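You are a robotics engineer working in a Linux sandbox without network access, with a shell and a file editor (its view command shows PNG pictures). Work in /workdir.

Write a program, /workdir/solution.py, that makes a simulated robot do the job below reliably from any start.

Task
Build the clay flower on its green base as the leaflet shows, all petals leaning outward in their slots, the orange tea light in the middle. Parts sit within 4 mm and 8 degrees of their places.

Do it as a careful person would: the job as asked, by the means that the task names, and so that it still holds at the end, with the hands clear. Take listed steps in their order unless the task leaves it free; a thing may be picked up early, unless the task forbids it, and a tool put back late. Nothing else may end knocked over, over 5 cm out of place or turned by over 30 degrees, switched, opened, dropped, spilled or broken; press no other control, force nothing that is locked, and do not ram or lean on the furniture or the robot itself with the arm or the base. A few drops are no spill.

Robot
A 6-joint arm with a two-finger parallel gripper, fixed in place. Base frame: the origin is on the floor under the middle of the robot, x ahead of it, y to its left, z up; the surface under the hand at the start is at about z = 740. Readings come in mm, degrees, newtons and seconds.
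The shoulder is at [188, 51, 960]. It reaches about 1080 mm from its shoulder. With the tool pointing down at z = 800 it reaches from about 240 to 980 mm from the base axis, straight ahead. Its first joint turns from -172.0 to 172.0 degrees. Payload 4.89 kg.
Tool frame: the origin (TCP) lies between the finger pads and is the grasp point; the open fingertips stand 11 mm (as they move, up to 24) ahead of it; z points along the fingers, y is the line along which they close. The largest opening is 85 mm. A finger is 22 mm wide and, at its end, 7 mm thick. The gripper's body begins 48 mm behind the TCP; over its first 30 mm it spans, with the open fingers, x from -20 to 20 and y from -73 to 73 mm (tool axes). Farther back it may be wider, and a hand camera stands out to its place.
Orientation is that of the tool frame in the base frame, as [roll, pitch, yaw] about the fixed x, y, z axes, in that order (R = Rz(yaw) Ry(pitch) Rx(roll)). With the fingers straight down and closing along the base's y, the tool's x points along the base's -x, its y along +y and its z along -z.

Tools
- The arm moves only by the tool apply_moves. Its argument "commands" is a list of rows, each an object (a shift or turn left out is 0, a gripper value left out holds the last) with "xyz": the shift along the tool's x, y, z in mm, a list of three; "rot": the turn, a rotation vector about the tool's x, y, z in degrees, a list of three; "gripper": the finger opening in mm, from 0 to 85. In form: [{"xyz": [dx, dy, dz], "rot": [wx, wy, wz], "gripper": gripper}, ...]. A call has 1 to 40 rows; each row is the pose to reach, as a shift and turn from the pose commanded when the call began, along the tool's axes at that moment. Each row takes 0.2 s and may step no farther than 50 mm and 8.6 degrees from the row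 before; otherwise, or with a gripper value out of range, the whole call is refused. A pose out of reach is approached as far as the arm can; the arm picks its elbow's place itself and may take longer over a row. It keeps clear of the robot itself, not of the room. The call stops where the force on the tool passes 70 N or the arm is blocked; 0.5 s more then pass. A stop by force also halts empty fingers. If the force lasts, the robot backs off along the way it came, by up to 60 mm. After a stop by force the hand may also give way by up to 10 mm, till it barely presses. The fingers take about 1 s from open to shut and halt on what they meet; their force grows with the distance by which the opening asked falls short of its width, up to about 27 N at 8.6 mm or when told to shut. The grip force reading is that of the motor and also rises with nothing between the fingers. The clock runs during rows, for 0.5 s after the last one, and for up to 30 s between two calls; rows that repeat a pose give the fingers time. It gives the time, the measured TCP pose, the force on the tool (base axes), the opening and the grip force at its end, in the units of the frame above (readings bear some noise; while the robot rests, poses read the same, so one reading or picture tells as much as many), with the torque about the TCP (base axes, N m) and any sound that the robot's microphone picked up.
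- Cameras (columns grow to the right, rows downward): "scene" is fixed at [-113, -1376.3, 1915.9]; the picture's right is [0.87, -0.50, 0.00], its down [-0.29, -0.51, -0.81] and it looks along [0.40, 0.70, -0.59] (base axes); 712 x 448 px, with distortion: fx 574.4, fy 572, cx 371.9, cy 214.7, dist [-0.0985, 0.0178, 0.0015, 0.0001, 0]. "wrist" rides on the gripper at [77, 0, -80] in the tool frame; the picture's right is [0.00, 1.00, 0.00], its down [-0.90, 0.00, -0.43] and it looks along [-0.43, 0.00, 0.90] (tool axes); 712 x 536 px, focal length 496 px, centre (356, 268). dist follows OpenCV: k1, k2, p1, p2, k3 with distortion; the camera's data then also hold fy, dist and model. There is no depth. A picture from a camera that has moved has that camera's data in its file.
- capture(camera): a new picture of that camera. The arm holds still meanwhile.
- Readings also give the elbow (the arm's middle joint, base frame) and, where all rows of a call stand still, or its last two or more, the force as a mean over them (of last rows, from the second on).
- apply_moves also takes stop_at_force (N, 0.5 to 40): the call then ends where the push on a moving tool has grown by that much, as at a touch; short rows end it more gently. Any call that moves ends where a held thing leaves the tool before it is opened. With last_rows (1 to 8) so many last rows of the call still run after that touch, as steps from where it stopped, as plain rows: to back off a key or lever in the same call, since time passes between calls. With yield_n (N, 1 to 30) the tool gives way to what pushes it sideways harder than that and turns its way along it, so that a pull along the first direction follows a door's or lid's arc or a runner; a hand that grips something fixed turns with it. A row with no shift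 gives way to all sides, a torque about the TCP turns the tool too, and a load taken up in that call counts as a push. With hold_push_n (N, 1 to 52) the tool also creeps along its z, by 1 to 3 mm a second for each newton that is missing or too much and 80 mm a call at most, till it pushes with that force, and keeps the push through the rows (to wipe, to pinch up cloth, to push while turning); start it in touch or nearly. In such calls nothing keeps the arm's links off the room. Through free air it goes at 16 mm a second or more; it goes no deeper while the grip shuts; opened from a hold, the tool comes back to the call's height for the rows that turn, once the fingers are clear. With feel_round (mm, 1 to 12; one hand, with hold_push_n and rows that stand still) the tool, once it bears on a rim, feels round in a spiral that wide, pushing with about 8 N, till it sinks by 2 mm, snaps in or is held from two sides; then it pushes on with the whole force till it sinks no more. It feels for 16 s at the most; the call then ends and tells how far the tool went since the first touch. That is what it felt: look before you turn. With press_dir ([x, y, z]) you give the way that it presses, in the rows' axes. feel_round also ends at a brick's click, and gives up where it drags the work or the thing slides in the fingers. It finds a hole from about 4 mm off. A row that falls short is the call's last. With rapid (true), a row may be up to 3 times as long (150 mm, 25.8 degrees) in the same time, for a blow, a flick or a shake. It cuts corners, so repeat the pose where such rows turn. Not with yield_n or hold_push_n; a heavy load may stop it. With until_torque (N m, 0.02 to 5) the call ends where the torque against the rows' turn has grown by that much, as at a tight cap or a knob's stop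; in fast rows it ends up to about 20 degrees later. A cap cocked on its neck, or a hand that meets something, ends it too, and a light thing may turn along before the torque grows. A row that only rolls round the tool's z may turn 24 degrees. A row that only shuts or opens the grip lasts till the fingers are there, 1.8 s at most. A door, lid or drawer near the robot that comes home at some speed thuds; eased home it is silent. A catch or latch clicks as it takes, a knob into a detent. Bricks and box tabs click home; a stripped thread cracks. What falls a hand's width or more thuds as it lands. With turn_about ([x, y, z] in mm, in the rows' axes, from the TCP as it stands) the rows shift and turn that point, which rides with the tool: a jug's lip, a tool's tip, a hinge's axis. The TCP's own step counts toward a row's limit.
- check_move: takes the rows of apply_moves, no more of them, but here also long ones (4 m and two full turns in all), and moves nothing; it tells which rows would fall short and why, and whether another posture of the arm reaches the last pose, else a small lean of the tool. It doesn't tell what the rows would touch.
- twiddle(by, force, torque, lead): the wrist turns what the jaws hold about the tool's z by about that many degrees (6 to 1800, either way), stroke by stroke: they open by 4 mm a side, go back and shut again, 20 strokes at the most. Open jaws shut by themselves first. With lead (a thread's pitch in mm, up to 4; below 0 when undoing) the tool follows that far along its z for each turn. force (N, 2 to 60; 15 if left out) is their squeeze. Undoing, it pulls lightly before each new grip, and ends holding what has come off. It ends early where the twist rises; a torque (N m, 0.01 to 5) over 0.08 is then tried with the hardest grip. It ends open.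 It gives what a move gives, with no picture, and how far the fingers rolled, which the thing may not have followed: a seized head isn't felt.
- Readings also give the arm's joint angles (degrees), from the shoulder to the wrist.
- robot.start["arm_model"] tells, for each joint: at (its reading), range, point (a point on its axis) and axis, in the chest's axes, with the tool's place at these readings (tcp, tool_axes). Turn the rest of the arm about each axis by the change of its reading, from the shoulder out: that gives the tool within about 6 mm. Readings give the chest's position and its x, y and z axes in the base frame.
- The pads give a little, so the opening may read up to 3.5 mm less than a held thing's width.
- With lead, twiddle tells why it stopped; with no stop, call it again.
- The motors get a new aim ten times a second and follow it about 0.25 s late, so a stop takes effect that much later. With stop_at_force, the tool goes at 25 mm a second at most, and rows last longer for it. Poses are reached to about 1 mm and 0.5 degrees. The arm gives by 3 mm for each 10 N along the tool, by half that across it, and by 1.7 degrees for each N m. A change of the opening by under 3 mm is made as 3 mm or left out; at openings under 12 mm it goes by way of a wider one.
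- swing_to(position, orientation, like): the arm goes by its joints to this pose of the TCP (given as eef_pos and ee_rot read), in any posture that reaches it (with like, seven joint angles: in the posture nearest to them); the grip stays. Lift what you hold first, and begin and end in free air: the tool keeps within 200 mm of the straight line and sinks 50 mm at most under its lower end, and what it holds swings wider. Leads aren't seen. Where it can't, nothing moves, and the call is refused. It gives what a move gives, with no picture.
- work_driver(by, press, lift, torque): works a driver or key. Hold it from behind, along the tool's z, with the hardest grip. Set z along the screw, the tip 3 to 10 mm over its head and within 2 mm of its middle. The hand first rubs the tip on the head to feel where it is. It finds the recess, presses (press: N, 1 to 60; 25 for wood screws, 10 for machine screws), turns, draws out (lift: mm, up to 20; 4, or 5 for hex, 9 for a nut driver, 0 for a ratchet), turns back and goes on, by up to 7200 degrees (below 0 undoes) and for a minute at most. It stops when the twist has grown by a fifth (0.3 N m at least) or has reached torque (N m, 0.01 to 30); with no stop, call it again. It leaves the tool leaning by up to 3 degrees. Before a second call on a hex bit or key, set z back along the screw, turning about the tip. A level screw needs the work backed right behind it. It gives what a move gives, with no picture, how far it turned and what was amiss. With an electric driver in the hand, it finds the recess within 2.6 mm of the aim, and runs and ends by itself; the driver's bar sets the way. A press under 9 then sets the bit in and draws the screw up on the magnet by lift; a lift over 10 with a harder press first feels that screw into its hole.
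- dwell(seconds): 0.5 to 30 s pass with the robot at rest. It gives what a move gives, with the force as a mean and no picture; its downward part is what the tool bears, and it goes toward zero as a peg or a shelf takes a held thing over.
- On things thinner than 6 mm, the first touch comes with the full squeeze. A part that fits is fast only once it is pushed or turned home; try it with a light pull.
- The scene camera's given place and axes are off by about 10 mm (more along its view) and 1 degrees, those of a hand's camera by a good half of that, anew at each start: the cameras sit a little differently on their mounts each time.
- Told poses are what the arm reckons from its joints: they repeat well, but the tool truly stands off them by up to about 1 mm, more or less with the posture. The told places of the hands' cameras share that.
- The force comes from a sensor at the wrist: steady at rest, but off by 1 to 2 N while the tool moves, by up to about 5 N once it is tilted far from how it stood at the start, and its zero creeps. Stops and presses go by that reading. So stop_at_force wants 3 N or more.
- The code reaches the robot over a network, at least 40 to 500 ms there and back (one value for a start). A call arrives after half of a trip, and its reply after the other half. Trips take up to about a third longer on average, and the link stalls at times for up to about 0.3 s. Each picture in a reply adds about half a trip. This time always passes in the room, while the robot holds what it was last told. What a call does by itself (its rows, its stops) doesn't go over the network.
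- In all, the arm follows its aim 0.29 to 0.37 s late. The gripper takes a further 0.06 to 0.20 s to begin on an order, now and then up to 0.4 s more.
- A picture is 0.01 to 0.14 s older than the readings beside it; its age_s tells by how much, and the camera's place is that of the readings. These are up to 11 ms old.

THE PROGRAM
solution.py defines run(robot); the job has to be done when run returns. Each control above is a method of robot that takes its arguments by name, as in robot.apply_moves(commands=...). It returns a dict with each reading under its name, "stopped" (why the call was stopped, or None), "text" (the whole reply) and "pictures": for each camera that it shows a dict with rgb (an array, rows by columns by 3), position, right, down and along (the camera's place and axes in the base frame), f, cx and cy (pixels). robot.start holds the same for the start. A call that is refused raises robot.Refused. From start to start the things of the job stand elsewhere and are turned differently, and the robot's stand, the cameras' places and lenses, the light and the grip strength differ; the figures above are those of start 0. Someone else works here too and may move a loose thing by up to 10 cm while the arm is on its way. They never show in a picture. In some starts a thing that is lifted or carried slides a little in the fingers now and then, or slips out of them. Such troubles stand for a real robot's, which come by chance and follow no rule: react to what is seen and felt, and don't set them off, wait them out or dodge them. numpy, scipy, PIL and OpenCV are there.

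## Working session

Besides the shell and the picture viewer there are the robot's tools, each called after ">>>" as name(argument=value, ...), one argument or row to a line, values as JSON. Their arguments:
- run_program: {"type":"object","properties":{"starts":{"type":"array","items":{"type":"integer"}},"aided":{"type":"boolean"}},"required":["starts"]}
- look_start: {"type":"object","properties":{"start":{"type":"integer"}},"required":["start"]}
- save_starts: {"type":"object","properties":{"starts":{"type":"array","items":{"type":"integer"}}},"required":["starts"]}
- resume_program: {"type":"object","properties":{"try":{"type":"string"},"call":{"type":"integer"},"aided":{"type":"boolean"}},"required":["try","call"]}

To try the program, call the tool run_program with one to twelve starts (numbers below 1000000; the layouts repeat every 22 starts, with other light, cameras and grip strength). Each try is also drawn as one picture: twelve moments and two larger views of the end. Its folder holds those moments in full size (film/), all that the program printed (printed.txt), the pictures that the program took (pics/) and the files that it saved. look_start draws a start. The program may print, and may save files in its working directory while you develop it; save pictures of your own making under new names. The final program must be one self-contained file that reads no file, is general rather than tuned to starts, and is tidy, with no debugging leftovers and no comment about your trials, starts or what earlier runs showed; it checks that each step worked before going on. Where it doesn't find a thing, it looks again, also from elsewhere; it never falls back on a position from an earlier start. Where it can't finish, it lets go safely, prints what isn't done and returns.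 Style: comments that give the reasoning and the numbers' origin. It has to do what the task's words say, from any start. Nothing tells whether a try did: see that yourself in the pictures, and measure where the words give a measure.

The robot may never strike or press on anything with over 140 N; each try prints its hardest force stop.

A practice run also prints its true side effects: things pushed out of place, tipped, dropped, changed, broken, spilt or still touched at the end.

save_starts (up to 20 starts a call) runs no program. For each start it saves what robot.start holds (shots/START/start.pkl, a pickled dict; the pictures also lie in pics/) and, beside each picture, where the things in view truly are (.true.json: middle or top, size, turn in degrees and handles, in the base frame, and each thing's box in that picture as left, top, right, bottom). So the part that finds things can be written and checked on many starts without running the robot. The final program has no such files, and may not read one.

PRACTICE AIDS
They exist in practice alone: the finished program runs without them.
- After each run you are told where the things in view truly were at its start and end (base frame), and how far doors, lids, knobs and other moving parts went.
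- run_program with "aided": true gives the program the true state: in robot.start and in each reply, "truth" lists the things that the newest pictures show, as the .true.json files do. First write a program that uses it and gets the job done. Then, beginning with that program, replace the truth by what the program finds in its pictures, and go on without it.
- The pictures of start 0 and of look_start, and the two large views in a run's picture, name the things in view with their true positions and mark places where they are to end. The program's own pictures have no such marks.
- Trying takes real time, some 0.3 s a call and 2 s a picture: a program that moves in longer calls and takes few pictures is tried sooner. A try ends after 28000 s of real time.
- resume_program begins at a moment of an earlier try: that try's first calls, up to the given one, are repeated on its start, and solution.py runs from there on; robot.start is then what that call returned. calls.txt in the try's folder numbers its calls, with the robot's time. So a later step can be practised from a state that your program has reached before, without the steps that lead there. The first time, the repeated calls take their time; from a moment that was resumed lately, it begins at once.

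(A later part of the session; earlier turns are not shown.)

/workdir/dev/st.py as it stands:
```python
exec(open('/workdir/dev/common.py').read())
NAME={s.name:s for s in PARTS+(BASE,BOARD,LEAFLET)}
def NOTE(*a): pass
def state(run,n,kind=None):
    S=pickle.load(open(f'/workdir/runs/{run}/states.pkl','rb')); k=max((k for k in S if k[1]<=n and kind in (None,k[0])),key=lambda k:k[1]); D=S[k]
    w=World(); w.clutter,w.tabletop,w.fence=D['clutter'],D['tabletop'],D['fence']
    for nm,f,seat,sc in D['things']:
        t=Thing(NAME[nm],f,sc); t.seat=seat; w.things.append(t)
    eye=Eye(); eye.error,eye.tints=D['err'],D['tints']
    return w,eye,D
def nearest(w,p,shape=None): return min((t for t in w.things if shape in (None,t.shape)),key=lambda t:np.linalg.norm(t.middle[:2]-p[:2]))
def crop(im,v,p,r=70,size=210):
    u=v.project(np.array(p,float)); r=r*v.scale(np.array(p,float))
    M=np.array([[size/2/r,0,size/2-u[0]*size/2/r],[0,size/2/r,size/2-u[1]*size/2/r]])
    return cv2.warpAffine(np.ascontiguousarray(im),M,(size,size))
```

>>> run_program(
  starts=[418,419,420,421,423,426,428,429,430,433,435,436],
  aided=false,
)

```text
start 418: the program ran to its end; ended at 1069 s after 552 calls; force stops 0; side effects: none; picture: runs/051_start418/film.png
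truly, at the start (base frame, mm): clay flower base middle [678.0, -95.0, 756.0], turned 122.0 degrees; clay petal ring middle [322.0, 12.0, 755.0], turned 112.0 degrees; clay candle seat middle [506.0, -411.0, 751.0], turned 147.0 degrees; orange tea light middle [486.0, -71.0, 747.0], turned -178.0 degrees; large clay petal middle [521.0, 373.0, 743.0], turned -50.0 degrees; large clay petal middle [627.0, 70.0, 754.0], turned -14.0 degrees; large clay petal middle [804.0, 331.0, 743.0], turned 99.0 degrees; large clay petal middle [477.0, 88.0, 743.0], turned 141.0 degrees; large clay petal middle [768.0, 67.0, 743.0], turned -175.0 degrees; small clay petal middle [860.0, -334.0, 744.0], turned -116.0 degrees; small clay petal middle [778.0, -299.0, 744.0], turned -151.0 degrees; small clay petal middle [560.0, -259.0, 744.0], turned -68.0 degrees; small clay petal middle [658.0, -600.0, 744.0], turned -163.0 degrees; small clay petal middle [402.0, -276.0, 744.0], turned 64.0 degrees; small petal drying board middle [663.0, -347.0, 750.0], turned -90.0 degrees; large petal drying board middle [663.0, 193.0, 750.0], turned -90.0 degrees
truly, at the end (base frame, mm): clay flower base middle [678.0, -95.0, 756.0], turned 122.0 degrees; clay petal ring middle [679.0, -94.0, 776.0], turned 122.0 degrees; clay candle seat middle [678.0, -94.0, 793.0], turned -167.0 degrees; orange tea light middle [677.0, -95.0, 805.0], turned -176.0 degrees; large clay petal middle [698.0, -172.0, 772.0], turned -166.0 degrees; large clay petal middle [759.0, -100.0, 772.0], turned -94.0 degrees; large clay petal middle [611.0, -137.0, 772.0], turned 122.0 degrees; large clay petal middle [709.0, -20.0, 772.0], turned -22.0 degrees; large clay petal middle [618.0, -42.0, 772.0],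 turned 50.0 degrees; small clay petal middle [634.0, -91.0, 791.0], turned 86.0 degrees; small clay petal middle [713.0, -123.0, 791.0], turned -130.0 degrees; small clay petal middle [717.0, -70.0, 791.0], turned -58.0 degrees; small clay petal middle [662.0, -136.0, 791.0], turned 158.0 degrees; small clay petal middle [668.0, -51.0, 791.0], turned 14.0 degrees; flower leaflet middle [917.0, -59.0, 873.0], turned -90.0 degrees; small petal drying board middle [664.0, -348.0, 750.0], turned -90.0 degrees

start 419: the program ran to its end; ended at 1066 s after 529 calls; force stops 0; side effects: none; picture: runs/051_start419/film.png
truly, at the start (base frame, mm): clay flower base middle [422.0, 567.0, 756.0], turned 129.0 degrees; clay petal ring middle [62.0, 632.0, 755.0], turned 178.0 degrees; clay candle seat middle [504.0, 402.0, 751.0], turned -72.0 degrees; orange tea light middle [526.0, 258.0, 747.0], turned -55.0 degrees; large clay petal middle [209.0, 559.0, 743.0], turned 8.0 degrees; large clay petal middle [254.0, 984.0, 743.0], turned -59.0 degrees; large clay petal middle [341.0, 366.0, 743.0], turned 144.0 degrees; large clay petal middle [406.0, 876.0, 743.0], turned -140.0 degrees; large clay petal middle [109.0, 800.0, 743.0], turned -162.0 degrees; small clay petal middle [854.0, 493.0, 744.0], turned -1.0 degrees; small clay petal middle [663.0, 188.0, 744.0], turned -48.0 degrees; small clay petal middle [764.0, 442.0, 753.0], turned 170.0 degrees; small clay petal middle [519.0, 705.0, 744.0], turned -44.0 degrees; small clay petal middle [605.0, 569.0, 744.0], turned 135.0 degrees
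truly, at the end (base frame, mm): clay flower base middle [422.0, 567.0, 756.0], turned 129.0 degrees; clay petal ring middle [423.0, 568.0, 776.0], turned 128.0 degrees; clay candle seat middle [422.0, 568.0, 793.0], turned -63.0 degrees; orange tea light middle [422.0, 568.0, 805.0], turned -14.0 degrees; large clay petal middle [444.0, 646.0, 772.0], turned -15.0 degrees; large clay petal middle [361.0, 517.0, 772.0], turned 129.0 degrees; large clay petal middle [355.0, 612.0, 772.0], turned 57.0 degrees; large clay petal middle [452.0, 493.0, 772.0], turned -159.0 degrees; large clay petal middle [503.0, 572.0, 772.0], turned -87.0 degrees; small clay petal middle [410.0, 525.0, 791.0], turned 164.0 degrees; small clay petal middle [378.0, 566.0, 791.0], turned 92.0 degrees; small clay petal middle [407.0, 611.0, 791.0], turned 20.0 degrees; small clay petal middle [458.0, 596.0, 791.0], turned -52.0 degrees; small clay petal middle [460.0, 543.0, 791.0], turned -124.0 degrees; large petal drying board middle [298.0, 782.0, 750.0], turned -45.0 degrees; flower leaflet middle [676.0, 746.0, 873.0], turned -50.0 degrees

start 420: the program ran to its end; ended at 846 s after 430 calls; force stops 0; side effects: none; picture: runs/051_start420/film.png
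truly, at the start (base frame, mm): clay flower base middle [495.0, 551.0, 756.0], turned 133.0 degrees; clay petal ring middle [453.0, 381.0, 755.0], turned 43.0 degrees; clay candle seat middle [956.0, 393.0, 751.0], turned 102.0 degrees; orange tea light middle [532.0, 311.0, 747.0], turned -120.0 degrees; large clay petal middle [383.0, 886.0, 754.0], turned 118.0 degrees; large clay petal middle [226.0, 435.0, 743.0], turned 180.0 degrees; large clay petal middle [216.0, 647.0, 743.0], turned -17.0 degrees; large clay petal middle [435.0, 831.0, 753.0], turned 92.0 degrees; large clay petal middle [322.0, 623.0, 743.0], turned 85.0 degrees; small clay petal middle [771.0, 215.0, 744.0], turned -55.0 degrees; small clay petal middle [516.0, 219.0, 744.0], turned 44.0 degrees; small clay petal middle [677.0, 567.0, 744.0], turned 43.0 degrees; small clay petal middle [552.0, 710.0, 744.0], turned 49.0 degrees; small clay petal middle [878.0, 546.0, 744.0], turned -89.0 degrees
truly, at the end (base frame, mm): clay flower base middle [496.0, 551.0, 756.0], turned 133.0 degrees; clay petal ring middle [496.0, 552.0, 776.0], turned 61.0 degrees; clay candle seat middle [496.0, 552.0, 793.0], turned 125.0 degrees; orange tea light middle [497.0, 552.0, 805.0], turned -105.0 degrees; large clay petal middle [531.0, 479.0, 772.0], turned -155.0 degrees; large clay petal middle [438.0, 497.0, 772.0], turned 133.0 degrees; large clay petal middle [511.0, 631.0, 772.0], turned -11.0 degrees; large clay petal middle [426.0, 591.0, 772.0], turned 61.0 degrees; large clay petal middle [576.0, 562.0, 772.0], turned -83.0 degrees; small clay petal middle [452.0, 547.0, 791.0], turned 97.0 degrees; small clay petal middle [477.0, 593.0, 791.0], turned 25.0 degrees; small clay petal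 middle [536.0, 530.0, 791.0], turned -119.0 degrees; small clay petal middle [530.0, 582.0, 791.0], turned -47.0 degrees; small clay petal middle [488.0, 508.0, 791.0], turned 169.0 degrees; small petal drying board middle [750.0, 400.0, 750.0], turned -45.0 degrees; flower leaflet middle [688.0, 815.0, 873.0], turned -44.0 degrees

start 421: the program ran to its end; ended at 938 s after 435 calls; force stops 0; side effects: none; picture: runs/051_start421/film.png
truly, at the start (base frame, mm): clay flower base middle [482.0, 581.0, 756.0], turned -130.0 degrees; clay petal ring middle [204.0, 579.0, 755.0], turned -178.0 degrees; clay candle seat middle [749.0, 484.0, 751.0], turned -40.0 degrees; orange tea light middle [465.0, 328.0, 747.0], turned 54.0 degrees; large clay petal middle [390.0, 444.0, 743.0], turned 135.0 degrees; large clay petal middle [100.0, 859.0, 743.0], turned 82.0 degrees; large clay petal middle [359.0, 695.0, 753.0], turned -84.0 degrees; large clay petal middle [265.0, 872.0, 755.0], turned -124.0 degrees; large clay petal middle [111.0, 698.0, 743.0], turned 88.0 degrees; small clay petal middle [470.0, 372.0, 744.0], turned 109.0 degrees; small clay petal middle [871.0, 425.0, 744.0], turned -118.0 degrees; small clay petal middle [640.0, 220.0, 744.0], turned -79.0 degrees; small clay petal middle [327.0, 472.0, 744.0], turned -102.0 degrees; small clay petal middle [554.0, 274.0, 744.0], turned 137.0 degrees; large petal drying board middle [351.0, 791.0, 750.0], turned -38.0 degrees
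truly, at the end (base frame, mm): clay flower base middle [482.0, 581.0, 756.0], turned -130.0 degrees; clay petal ring middle [481.0, 582.0, 776.0], turned 157.0 degrees; clay candle seat middle [481.0, 581.0, 793.0], turned -12.0 degrees; orange tea light middle [481.0, 581.0, 805.0], turned 37.0 degrees; large clay petal middle [549.0, 624.0, 772.0], turned -58.0 degrees; large clay petal middle [451.0, 508.0, 772.0], turned 158.0 degrees; large clay petal middle [461.0, 660.0, 772.0], turned 14.0 degrees; large clay petal middle [401.0, 587.0, 772.0], turned 86.0 degrees; large clay petal middle [543.0, 531.0, 772.0], turned -130.0 degrees; small clay petal middle [491.0, 538.0, 791.0], turned -167.0 degrees; small clay petal middle [442.0, 558.0, 791.0], turned 121.0 degrees; small clay petal middle [498.0, 623.0, 791.0], turned -23.0 degrees; small clay petal middle [526.0, 578.0, 791.0], turned -95.0 degrees; small clay petal middle [447.0, 611.0, 791.0], turned 49.0 degrees; flower leaflet middle [710.0, 729.0, 873.0], turned -43.0 degrees; small petal drying board middle [680.0, 400.0, 750.0], turned -45.0 degrees

start 423: the program ran to its end; ended at 1069 s after 491 calls; force stops 0; side effects: none; picture: runs/051_start423/film.png
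truly, at the start (base frame, mm): clay flower base middle [355.0, 626.0, 756.0], turned -46.0 degrees; clay petal ring middle [134.0, 591.0, 755.0], turned 88.0 degrees; clay candle seat middle [518.0, 604.0, 751.0], turned -26.0 degrees; orange tea light middle [470.0, 762.0, 747.0], turned 48.0 degrees; large clay petal middle [119.0, 973.0, 753.0], turned -88.0 degrees; large clay petal middle [21.0, 891.0, 743.0], turned 25.0 degrees; large clay petal middle [270.0, 521.0, 743.0], turned -80.0 degrees; large clay petal middle [292.0, 912.0, 753.0], turned 171.0 degrees; large clay petal middle [407.0, 822.0, 743.0], turned 38.0 degrees; small clay petal middle [494.0, 309.0, 744.0], turned 81.0 degrees; small clay petal middle [386.0, 345.0, 744.0], turned -113.0 degrees; small clay petal middle [564.0, 690.0, 744.0], turned -39.0 degrees; small clay petal middle [727.0, 510.0, 744.0], turned 141.0 degrees; small clay petal middle [431.0, 472.0, 744.0], turned -76.0 degrees
truly, at the end (base frame, mm): clay flower base middle [355.0, 626.0, 756.0], turned -46.0 degrees; clay petal ring middle [354.0, 625.0, 776.0], turned 99.0 degrees; clay candle seat middle [354.0, 625.0, 793.0], turned -84.0 degrees; orange tea light middle [354.0, 624.0, 805.0], turned 46.0 degrees; large clay petal middle [341.0, 546.0, 772.0], turned 170.0 degrees; large clay petal middle [275.0, 613.0, 772.0], turned 98.0 degrees; large clay petal middle [412.0, 681.0, 772.0], turned -46.0 degrees; large clay petal middle [318.0, 697.0, 772.0], turned 26.0 degrees; large clay petal middle [425.0, 588.0, 772.0], turned -118.0 degrees; small clay petal middle [398.0, 632.0, 791.0], turned -81.0 degrees; small clay petal middle [374.0, 585.0, 791.0], turned -153.0 degrees; small clay petal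 middle [322.0, 593.0, 791.0], turned 135.0 degrees; small clay petal middle [313.0, 646.0, 791.0], turned 63.0 degrees; small clay petal middle [361.0, 670.0, 791.0], turned -9.0 degrees; small petal drying board middle [609.0, 471.0, 750.0], turned -45.0 degrees; large petal drying board middle [214.0, 886.0, 750.0], turned -45.0 degrees

start 426: the program ran to its end; ended at 1122 s after 510 calls; force stops 0; side effects: none; picture: runs/051_start426/film.png
truly, at the start (base frame, mm): clay flower base middle [364.0, 607.0, 756.0], turned 99.0 degrees; clay petal ring middle [454.0, 357.0, 755.0], turned 177.0 degrees; clay candle seat middle [673.0, -80.0, 751.0], turned 121.0 degrees; orange tea light middle [872.0, 123.0, 747.0], turned 86.0 degrees; large clay petal middle [544.0, 522.0, 743.0], turned 84.0 degrees; large clay petal middle [623.0, 429.0, 743.0], turned 118.0 degrees; large clay petal middle [546.0, 747.0, 743.0], turned -76.0 degrees; large clay petal middle [566.0, 895.0, 743.0], turned 8.0 degrees; large clay petal middle [758.0, 651.0, 753.0], turned 18.0 degrees; small clay petal middle [533.0, 12.0, 744.0], turned 133.0 degrees; small clay petal middle [592.0, 371.0, 744.0], turned 7.0 degrees; small clay petal middle [787.0, 498.0, 744.0], turned -82.0 degrees; small clay petal middle [741.0, 343.0, 744.0], turned 167.0 degrees; small clay petal middle [699.0, 371.0, 744.0], turned -56.0 degrees; large petal drying board middle [684.0, 684.0, 750.0], turned -91.0 degrees
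truly, at the end (base frame, mm): clay flower base middle [364.0, 607.0, 756.0], turned 99.0 degrees; large clay petal middle [329.0, 679.0, 772.0], turned 27.0 degrees; large clay petal middle [758.0, 651.0, 753.0], turned 18.0 degrees; large petal drying board middle [684.0, 684.0, 750.0], turned -91.0 degrees; flower leaflet middle [916.0, 409.0, 873.0], turned -91.0 degrees
Not done: there is no way to grip a large petal.
Not built in: 1 x large petal

start 428: the program ran to its end; ended at 1102 s after 471 calls; force stops 0; side effects: none; picture: runs/051_start428/film.png
truly, at the start (base frame, mm): clay flower base middle [452.0, 476.0, 756.0], turned -168.0 degrees; clay petal ring middle [484.0, 659.0, 755.0], turned -118.0 degrees; clay candle seat middle [635.0, -4.0, 751.0], turned 62.0 degrees; orange tea light middle [881.0, 126.0, 747.0], turned 48.0 degrees; large clay petal middle [641.0, 836.0, 753.0], turned 128.0 degrees; large clay petal middle [718.0, 368.0, 743.0], turned -162.0 degrees; large clay petal middle [599.0, 579.0, 753.0], turned -16.0 degrees; large clay petal middle [491.0, 759.0, 743.0], turned -172.0 degrees; large clay petal middle [795.0, 767.0, 743.0], turned 3.0 degrees; small clay petal middle [619.0, 386.0, 744.0], turned 97.0 degrees; small clay petal middle [584.0, 452.0, 744.0], turned -1.0 degrees; small clay petal middle [763.0, 252.0, 744.0], turned 40.0 degrees; small clay petal middle [797.0, -15.0, 744.0], turned -37.0 degrees; small clay petal middle [513.0, 177.0, 744.0], turned -48.0 degrees; small petal drying board middle [664.0, 152.0, 750.0], turned -90.0 degrees
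truly, at the end (base frame, mm): clay flower base middle [452.0, 476.0, 756.0], turned -168.0 degrees; clay petal ring middle [452.0, 478.0, 776.0], turned -96.0 degrees; clay candle seat middle [453.0, 478.0, 793.0], turned 27.0 degrees; orange tea light middle [453.0, 478.0, 805.0], turned 10.0 degrees; large clay petal middle [468.0, 399.0, 772.0], turned -168.0 degrees; large clay petal middle [485.0, 551.0, 772.0], turned -24.0 degrees; large clay petal middle [392.0, 532.0, 772.0], turned 48.0 degrees; large clay petal middle [532.0, 469.0, 772.0], turned -96.0 degrees; large clay petal middle [382.0, 438.0, 772.0], turned 120.0 degrees; small clay petal middle [485.0, 448.0, 791.0], turned -132.0 degrees; small clay petal middle [491.0, 501.0, 791.0], turned -60.0 degrees; small clay petal middle [434.0, 437.0, 791.0], turned 156.0 degrees; small clay petal middle [442.0, 522.0, 791.0], turned 12.0 degrees; small clay petal middle [407.0, 482.0, 791.0], turned 84.0 degrees; large petal drying board middle [669.0, 703.0, 750.0], turned -91.0 degrees; flower leaflet middle [917.0, 393.0, 873.0], turned -91.0 degrees
A large petal has slipped out of the fingers; looking for it.

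start 429: the program ran to its end; ended at 909 s after 470 calls; force stops 0; side effects: none; picture: runs/051_start429/film.png
truly, at the start (base frame, mm): clay flower base middle [695.0, 219.0, 756.0], turned -52.0 degrees; clay petal ring middle [471.0, 191.0, 755.0], turned -128.0 degrees; clay candle seat middle [868.0, -21.0, 751.0], turned 122.0 degrees; orange tea light middle [762.0, 363.0, 747.0], turned -111.0 degrees; large clay petal middle [413.0, 440.0, 743.0], turned -59.0 degrees; large clay petal middle [593.0, 343.0, 753.0], turned 11.0 degrees; large clay petal middle [666.0, 627.0, 743.0], turned 36.0 degrees; large clay petal middle [573.0, 660.0, 743.0], turned 60.0 degrees; large clay petal middle [398.0, 281.0, 743.0], turned -55.0 degrees; small clay petal middle [720.0, -75.0, 744.0], turned -119.0 degrees; small clay petal middle [1043.0, -51.0, 744.0], turned 105.0 degrees; small clay petal middle [598.0, 49.0, 744.0], turned 47.0 degrees; small clay petal middle [888.0, -76.0, 744.0], turned 33.0 degrees; small clay petal middle [1037.0, 124.0, 744.0], turned 118.0 degrees; large petal drying board middle [548.0, 469.0, 750.0], turned -48.0 degrees
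truly, at the end (base frame, mm): clay flower base middle [695.0, 219.0, 756.0], turned -52.0 degrees; clay petal ring middle [694.0, 219.0, 776.0], turned -125.0 degrees; clay candle seat middle [694.0, 218.0, 793.0], turned 144.0 degrees; orange tea light middle [693.0, 219.0, 805.0], turned -82.0 degrees; large clay petal middle [672.0, 141.0, 772.0], turned 164.0 degrees; large clay petal middle [757.0, 268.0, 772.0], turned -52.0 degrees; large clay petal middle [614.0, 215.0, 772.0], turned 92.0 degrees; large clay petal middle [667.0, 294.0, 772.0], turned 20.0 degrees; large clay petal middle [761.0, 174.0, 772.0], turned -124.0 degrees; small clay petal middle [739.0, 219.0, 791.0], turned -89.0 degrees; small clay petal middle [658.0, 192.0, 791.0], turned 127.0 degrees; small clay petal middle [707.0, 262.0, 791.0], turned -17.0 degrees; small clay petal middle [658.0, 245.0, 791.0], turned 55.0 degrees; small clay petal middle [709.0, 176.0, 791.0], turned -161.0 degrees; small petal drying board middle [927.0, 82.0, 750.0], turned -45.0 degrees; flower leaflet middle [951.0, 390.0, 873.0], turned -41.0 degrees
A small petal has slipped out of the fingers; looking for it.

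start 430: the program ran to its end; ended at 975 s after 478 calls; force stops 0; side effects: none; picture: runs/051_start430/film.png
truly, at the start (base frame, mm): clay flower base middle [596.0, -380.0, 756.0], turned 102.0 degrees; clay petal ring middle [485.0, -203.0, 755.0], turned -73.0 degrees; clay candle seat middle [615.0, -842.0, 751.0], turned 148.0 degrees; orange tea light middle [760.0, -481.0, 747.0], turned 98.0 degrees; large clay petal middle [458.0, 20.0, 743.0], turned 113.0 degrees; large clay petal middle [345.0, -132.0, 743.0], turned 151.0 degrees; large clay petal middle [787.0, -42.0, 743.0], turned 110.0 degrees; large clay petal middle [741.0, -294.0, 743.0], turned 118.0 degrees; large clay petal middle [503.0, -72.0, 743.0], turned 88.0 degrees; small clay petal middle [427.0, -343.0, 744.0], turned -81.0 degrees; small clay petal middle [751.0, -420.0, 744.0], turned -141.0 degrees; small clay petal middle [768.0, -636.0, 744.0], turned 82.0 degrees; small clay petal middle [350.0, -478.0, 744.0], turned 3.0 degrees; small clay petal middle [528.0, -555.0, 744.0], turned -106.0 degrees; large petal drying board middle [663.0, -108.0, 750.0], turned -90.0 degrees
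truly, at the end (base frame, mm): clay flower base middle [596.0, -380.0, 756.0], turned 102.0 degrees; clay petal ring middle [598.0, -379.0, 776.0], turned -113.0 degrees; clay candle seat middle [598.0, -379.0, 793.0], turned -5.0 degrees; orange tea light middle [598.0, -379.0, 805.0], turned 68.0 degrees; large clay petal middle [519.0, -397.0, 772.0], turned 102.0 degrees; large clay petal middle [590.0, -460.0, 772.0], turned 174.0 degrees; large clay petal middle [651.0, -319.0, 772.0], turned -42.0 degrees; large clay petal middle [671.0, -411.0, 772.0], turned -114.0 degrees; large clay petal middle [557.0, -310.0, 772.0], turned 30.0 degrees; small clay petal middle [620.0, -418.0, 791.0], turned -149.0 degrees; small clay petal middle [602.0, -334.0, 791.0], turned -5.0 degrees; small clay petal middle [556.0, -361.0, 791.0], turned 67.0 degrees; small clay petal middle [641.0, -369.0, 791.0], turned -77.0 degrees; small clay petal middle [568.0, -413.0, 791.0], turned 139.0 degrees; large petal drying board middle [663.0, -108.0, 750.0], turned -90.0 degrees; flower leaflet middle [910.0, -369.0, 873.0], turned -91.0 degrees

start 433: the program ran to its end; ended at 818 s after 404 calls; force stops 0; side effects: none; picture: runs/051_start433/film.png
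truly, at the start (base frame, mm): clay flower base middle [382.0, 379.0, 756.0], turned 137.0 degrees; clay petal ring middle [306.0, 583.0, 755.0], turned -144.0 degrees; clay candle seat middle [872.0, 167.0, 751.0], turned 133.0 degrees; orange tea light middle [807.0, 500.0, 747.0], turned -136.0 degrees; large clay petal middle [156.0, 752.0, 743.0], turned 83.0 degrees; large clay petal middle [419.0, 541.0, 743.0], turned 68.0 degrees; large clay petal middle [554.0, 530.0, 743.0], turned 11.0 degrees; large clay petal middle [461.0, 740.0, 753.0], turned 82.0 degrees; large clay petal middle [169.0, 608.0, 743.0], turned 88.0 degrees; small clay petal middle [509.0, 267.0, 744.0], turned -96.0 degrees; small clay petal middle [481.0, 575.0, 744.0], turned 120.0 degrees; small clay petal middle [503.0, 472.0, 744.0], turned -56.0 degrees; small clay petal middle [573.0, 224.0, 744.0], turned 173.0 degrees; small clay petal middle [697.0, 197.0, 744.0], turned 11.0 degrees; large petal drying board middle [361.0, 735.0, 750.0], turned -43.0 degrees
truly, at the end (base frame, mm): clay flower base middle [382.0, 379.0, 756.0], turned 137.0 degrees; clay petal ring middle [383.0, 380.0, 776.0], turned -152.0 degrees; clay candle seat middle [383.0, 379.0, 793.0], turned 163.0 degrees; orange tea light middle [383.0, 379.0, 805.0], turned -146.0 degrees; large clay petal middle [311.0, 415.0, 772.0], turned 65.0 degrees; large clay petal middle [394.0, 460.0, 772.0], turned -7.0 degrees; large clay petal middle [422.0, 309.0, 772.0], turned -151.0 degrees; large clay petal middle [463.0, 394.0, 772.0], turned -79.0 degrees; large clay petal middle [328.0, 322.0, 772.0], turned 137.0 degrees; small clay petal middle [339.0, 372.0, 791.0], turned 100.0 degrees;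 small clay petal middle [378.0, 335.0, 791.0], turned 172.0 degrees; small clay petal middle [414.0, 413.0, 791.0], turned -44.0 degrees; small clay petal middle [362.0, 420.0, 791.0], turned 28.0 degrees; small clay petal middle [424.0, 360.0, 791.0], turned -116.0 degrees; small petal drying board middle [715.0, 365.0, 750.0], turned -45.0 degrees; large petal drying board middle [361.0, 735.0, 750.0], turned -43.0 degrees
A large petal has slipped out of the fingers; looking for it.

start 435: the program ran to its end; ended at 1051 s after 443 calls; force stops 0; side effects: none; picture: runs/051_start435/film.png
truly, at the start (base frame, mm): clay flower base middle [141.0, 604.0, 756.0], turned -80.0 degrees; clay petal ring middle [428.0, 445.0, 755.0], turned 112.0 degrees; clay candle seat middle [511.0, 331.0, 751.0], turned 76.0 degrees; orange tea light middle [608.0, 305.0, 747.0], turned 126.0 degrees; large clay petal middle [180.0, 948.0, 743.0], turned -158.0 degrees; large clay petal middle [543.0, 723.0, 743.0], turned 72.0 degrees; large clay petal middle [264.0, 850.0, 754.0], turned -47.0 degrees; large clay petal middle [275.0, 732.0, 743.0], turned -89.0 degrees; large clay petal middle [114.0, 913.0, 743.0], turned 47.0 degrees; small clay petal middle [464.0, 640.0, 744.0], turned -25.0 degrees; small clay petal middle [475.0, 551.0, 744.0], turned 116.0 degrees; small clay petal middle [552.0, 597.0, 744.0], turned -139.0 degrees; small clay petal middle [344.0, 633.0, 744.0], turned -118.0 degrees; small clay petal middle [808.0, 577.0, 744.0], turned 106.0 degrees
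truly, at the end (base frame, mm): clay flower base middle [141.0, 604.0, 756.0], turned -80.0 degrees; clay petal ring middle [140.0, 604.0, 776.0], turned 136.0 degrees; clay candle seat middle [139.0, 604.0, 793.0], turned 122.0 degrees; orange tea light middle [139.0, 604.0, 805.0], turned -177.0 degrees; large clay petal middle [218.0, 617.0, 772.0], turned -80.0 degrees; large clay petal middle [67.0, 640.0, 772.0], turned 64.0 degrees; large clay petal middle [177.0, 533.0, 772.0], turned -152.0 degrees; large clay petal middle [151.0, 683.0, 772.0], turned -8.0 degrees; large clay petal middle [83.0, 546.0, 772.0], turned 136.0 degrees; small clay petal middle [180.0, 584.0, 791.0], turned -116.0 degrees; small clay petal middle [95.0, 596.0, 791.0], turned 100.0 degrees; small clay petal middle [171.0, 636.0, 791.0], turned -44.0 degrees; small clay petal middle [119.0, 644.0, 791.0], turned 28.0 degrees; small clay petal middle [133.0, 559.0, 791.0], turned 172.0 degrees; large petal drying board middle [345.0, 857.0, 750.0], turned -46.0 degrees

start 436: the program ran to its end; ended at 904 s after 430 calls; force stops 0; side effects: none; picture: runs/051_start436/film.png
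truly, at the start (base frame, mm): clay flower base middle [421.0, 551.0, 756.0], turned -32.0 degrees; clay petal ring middle [179.0, 568.0, 755.0], turned -29.0 degrees; clay candle seat middle [505.0, 408.0, 751.0], turned -123.0 degrees; orange tea light middle [616.0, 271.0, 747.0], turned 25.0 degrees; large clay petal middle [113.0, 700.0, 743.0], turned 5.0 degrees; large clay petal middle [576.0, 606.0, 743.0], turned 166.0 degrees; large clay petal middle [88.0, 851.0, 743.0], turned 77.0 degrees; large clay petal middle [277.0, 948.0, 753.0], turned 165.0 degrees; large clay petal middle [407.0, 795.0, 753.0], turned 142.0 degrees; small clay petal middle [765.0, 450.0, 744.0], turned 16.0 degrees; small clay petal middle [862.0, 407.0, 744.0], turned -156.0 degrees; small clay petal middle [348.0, 339.0, 744.0], turned 115.0 degrees; small clay petal middle [485.0, 327.0, 744.0], turned 55.0 degrees; small clay petal middle [932.0, 352.0, 744.0], turned -71.0 degrees; small petal drying board middle [680.0, 400.0, 750.0], turned -45.0 degrees
truly, at the end (base frame, mm): clay flower base middle [421.0, 551.0, 756.0], turned -32.0 degrees; clay petal ring middle [421.0, 550.0, 776.0], turned -31.0 degrees; clay candle seat middle [421.0, 550.0, 793.0], turned -107.0 degrees; orange tea light middle [421.0, 551.0, 805.0], turned 67.0 degrees; large clay petal middle [498.0, 531.0, 772.0], turned -104.0 degrees; large clay petal middle [462.0, 618.0, 772.0], turned -32.0 degrees; large clay petal middle [368.0, 611.0, 772.0], turned 40.0 degrees; large clay petal middle [346.0, 519.0, 772.0], turned 112.0 degrees; large clay petal middle [427.0, 470.0, 772.0], turned -176.0 degrees; small clay petal middle [397.0, 511.0, 791.0], turned 149.0 degrees; small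 clay petal middle [417.0, 595.0, 791.0], turned 5.0 degrees; small clay petal middle [377.0, 560.0, 791.0], turned 77.0 degrees; small clay petal middle [462.0, 567.0, 791.0], turned -67.0 degrees; small clay petal middle [450.0, 516.0, 791.0], turned -139.0 degrees; flower leaflet middle [648.0, 787.0, 873.0], turned -42.0 degrees; small petal drying board middle [680.0, 400.0, 750.0], turned -45.0 degrees
```

```bash
cd /workdir && ls && ls src && md5sum solution.py && ls runs/051_start426 && cat runs/051_start426/printed.txt | tail -30 && ls runs/051_start426/pics | tail -20
```

```text
dbg.txt
dev
pics
runs
shots
solution.py
src
src_018
src_019
src_026
src_027
src_033
src_034
src_042
src_046
src_051
src_v1
start0
tmp
a_head.py
b_arm.py
c_shapes.py
d_sight.py
e_world.py
f_space.py
g_plan.py
h_hand.py
i_scout.py
j_job.py
1bb4fec7c71b905db32bbb1203e4614c  solution.py
calls.txt
film
film.png
pics
printed.txt
solution.py
Not done: there is no way to grip a large petal.
Not built in: 1 x large petal
538_wrist.json
538_wrist.png
541_wrist.json
541_wrist.png
544_wrist.json
544_wrist.png
547_wrist.json
547_wrist.png
550_wrist.json
550_wrist.png
554_wrist.json
554_wrist.png
556_wrist.json
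556_wrist.png
559_wrist.json
559_wrist.png
562_wrist.json
562_wrist.png
564_wrist.json
564_wrist.png
```

```bash
cd /workdir && cat dev/offl.py && cat dev/x12.py && cat dev/mkresume.py && cat dev/mk.sh && cat dev/final.sh && wc -l src/*
```

```text
"""survey from the saved pictures of a run without a log"""
exec(open('/workdir/dev/st.py').read())
import json
def load_pic(f):
    return dict(json.load(open(f[:-3]+'json')),rgb=cv2.imread(f)[:,:,::-1])
class FakeHand(Hand):
    def __init__(s,run):
        s.F=sorted(glob.glob(f'/workdir/runs/{run}/pics/*_wrist.png'),key=lambda f:int(f.split('/')[-1].split('_')[0])); s.eye=Eye(); s.load=None; s.asked=85
        p=load_pic(s.F.pop(0)); s._tool=camera_pose(p)@invert(CAMERA)
        s.robot=type('R',(),{'start':{'pictures':{'scene':load_pic(f'/workdir/runs/{run}/pics/000_scene.png')}}})
    tool=property(lambda s:s._tool); opening=85
    joints=property(lambda s:joints_for(s._tool,5))
    def travel(s,space,goal,opening=85): s._tool=goal
    def view(s,f): p=load_pic(f); return View(p,camera_pose(p)@invert(CAMERA),85,s.eye)
    def look(s):
        v=s.view(s.F.pop(0)); 
        if apart(v.tool,s._tool)[0]>15: print('diverged',s.F[0][-14:],apart(v.tool,s._tool))
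        s._tool=v.tool; return v
exec(open('/workdir/dev/offl.py').read())
h=FakeHand('047_start404'); w=World(); sc=Scout(h,w); sc.survey()
for sh in RING,SEAT:
    w.things=[t for t in w.things if t.shape is not sh]; w.build_in(sh,w.seats(sh)[0])
V=[h.view(f'/workdir/runs/047_start404/pics/{n}_wrist.png') for n in (159,163,168,172,177,181,186,190)]
w.update(V[:2]); w.update(V[2:4]); part=nearest(w,np.array([927,89,747.]),LIGHT)
print([(t.shape.name,t.middle.round(),round(t.score,2)) for t in w.things if np.linalg.norm(t.middle-part.middle)<150])
pickle.dump(dict(things=[(t.shape.name, t.frame.copy(), t.seat, t.score) for t in w.things], clutter=list(w.clutter), tabletop=w.tabletop, fence=w.fence, err=h.eye.error, tints=h.eye.tints, cells=sc.cells, asked=85),open('tmp/w_047_start404.pkl','wb'))
print([t.frame[:3,3] for t in w.flower], bearing(w.built(RING)[0].frame[:3,0]))
def show():
    P=Planner(w,part); G=list(P.grips(part.frame,LIGHT.pinches)); print(len(G),min((g.cost for g in G),default=9),P.building(part.frame)[0])
    H=P.tight.heights[1400+850:1400+1070,1400-200:1400+240]-TABLE
    im=cv2.applyColorMap(np.clip(H*1.7,0,255).astype(np.uint8),cv2.COLORMAP_TURBO); im=cv2.resize(im,None,fx=1.2,fy=1.2,interpolation=0)
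    for (x,y),r in ((927,89),19),((935,20),40),((965,-100),45): cv2.circle(im,(int((y+200)*1.2),int((x-850)*1.2)),int(r*1.2),(255,255,255),1)
    return im
ims=[show()]; print(w.clutter_near(part.middle))
for vs in V[0:4],V[4:8]:
    w.trim_clutter(part,vs); ims.append(show()); print([w.clutter[i][:,2].max() for i in w.clutter_near(part.middle)])
w.trim_clutter(Thing(LIGHT,LIGHT.on_table(np.eye(4),(900,-100))),V); ims.append(show())
sheet(ims,cols=2)
"""mkresume.py RUN CALL : a dev build that goes on from a stored state"""
import sys,pickle,os,base64,zlib,numpy as np
run,n=sys.argv[1],int(sys.argv[2])
p=f'/workdir/runs/{run}/states.pkl'
if os.path.exists(p):
    S=pickle.load(open(p,'rb')); k=max((k for k in S if k[1]<=n),key=lambda k:k[1]); print('state',k); D=S[k]
else: D=pickle.load(open(f'/workdir/tmp/w_{run}.pkl','rb'))
os.system('sh /workdir/dev/mk.sh')
open('/workdir/solution.py','a').write("""
import base64, zlib
_D = pickle.loads(zlib.decompress(base64.b64decode(%r)))
def _survey(self):
    w, D = self.world, _D; NAME = {s.name: s for s in PARTS + (BASE, BOARD, LEAFLET)}
    w.clutter, w.tabletop, w.fence = D['clutter'], D['tabletop'], D['fence']
    for n, f, seat, sc in D['things']:
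        t = Thing(NAME[n], f, sc); t.seat = seat; w.things.append(t)
    self.hand.eye.error, self.hand.eye.tints = D['err'], D['tints']; self.hand.asked = D.get('asked', 85)
    self.cells = D.get('cells') or [polar(outward(w.base.middle) + s, r) for s in (-32, 0, 32) for r in (460, 820)]
Scout.survey = _survey
""" % base64.b64encode(zlib.compress(pickle.dumps(D))))
cd /workdir; cat src/*.py dev/trace.py dev/note.py dev/main.py > solution.py
cd /workdir
cat src/*.py | grep -v '^ *NOTE(' > tmp/final.py
python dev/lint.py tmp/final.py
   100 src/a_head.py
    74 src/b_arm.py
   186 src/c_shapes.py
   448 src/d_sight.py
   336 src/e_world.py
   146 src/f_space.py
   210 src/g_plan.py
   127 src/h_hand.py
   187 src/i_scout.py
   259 src/j_job.py
  2073 total
```

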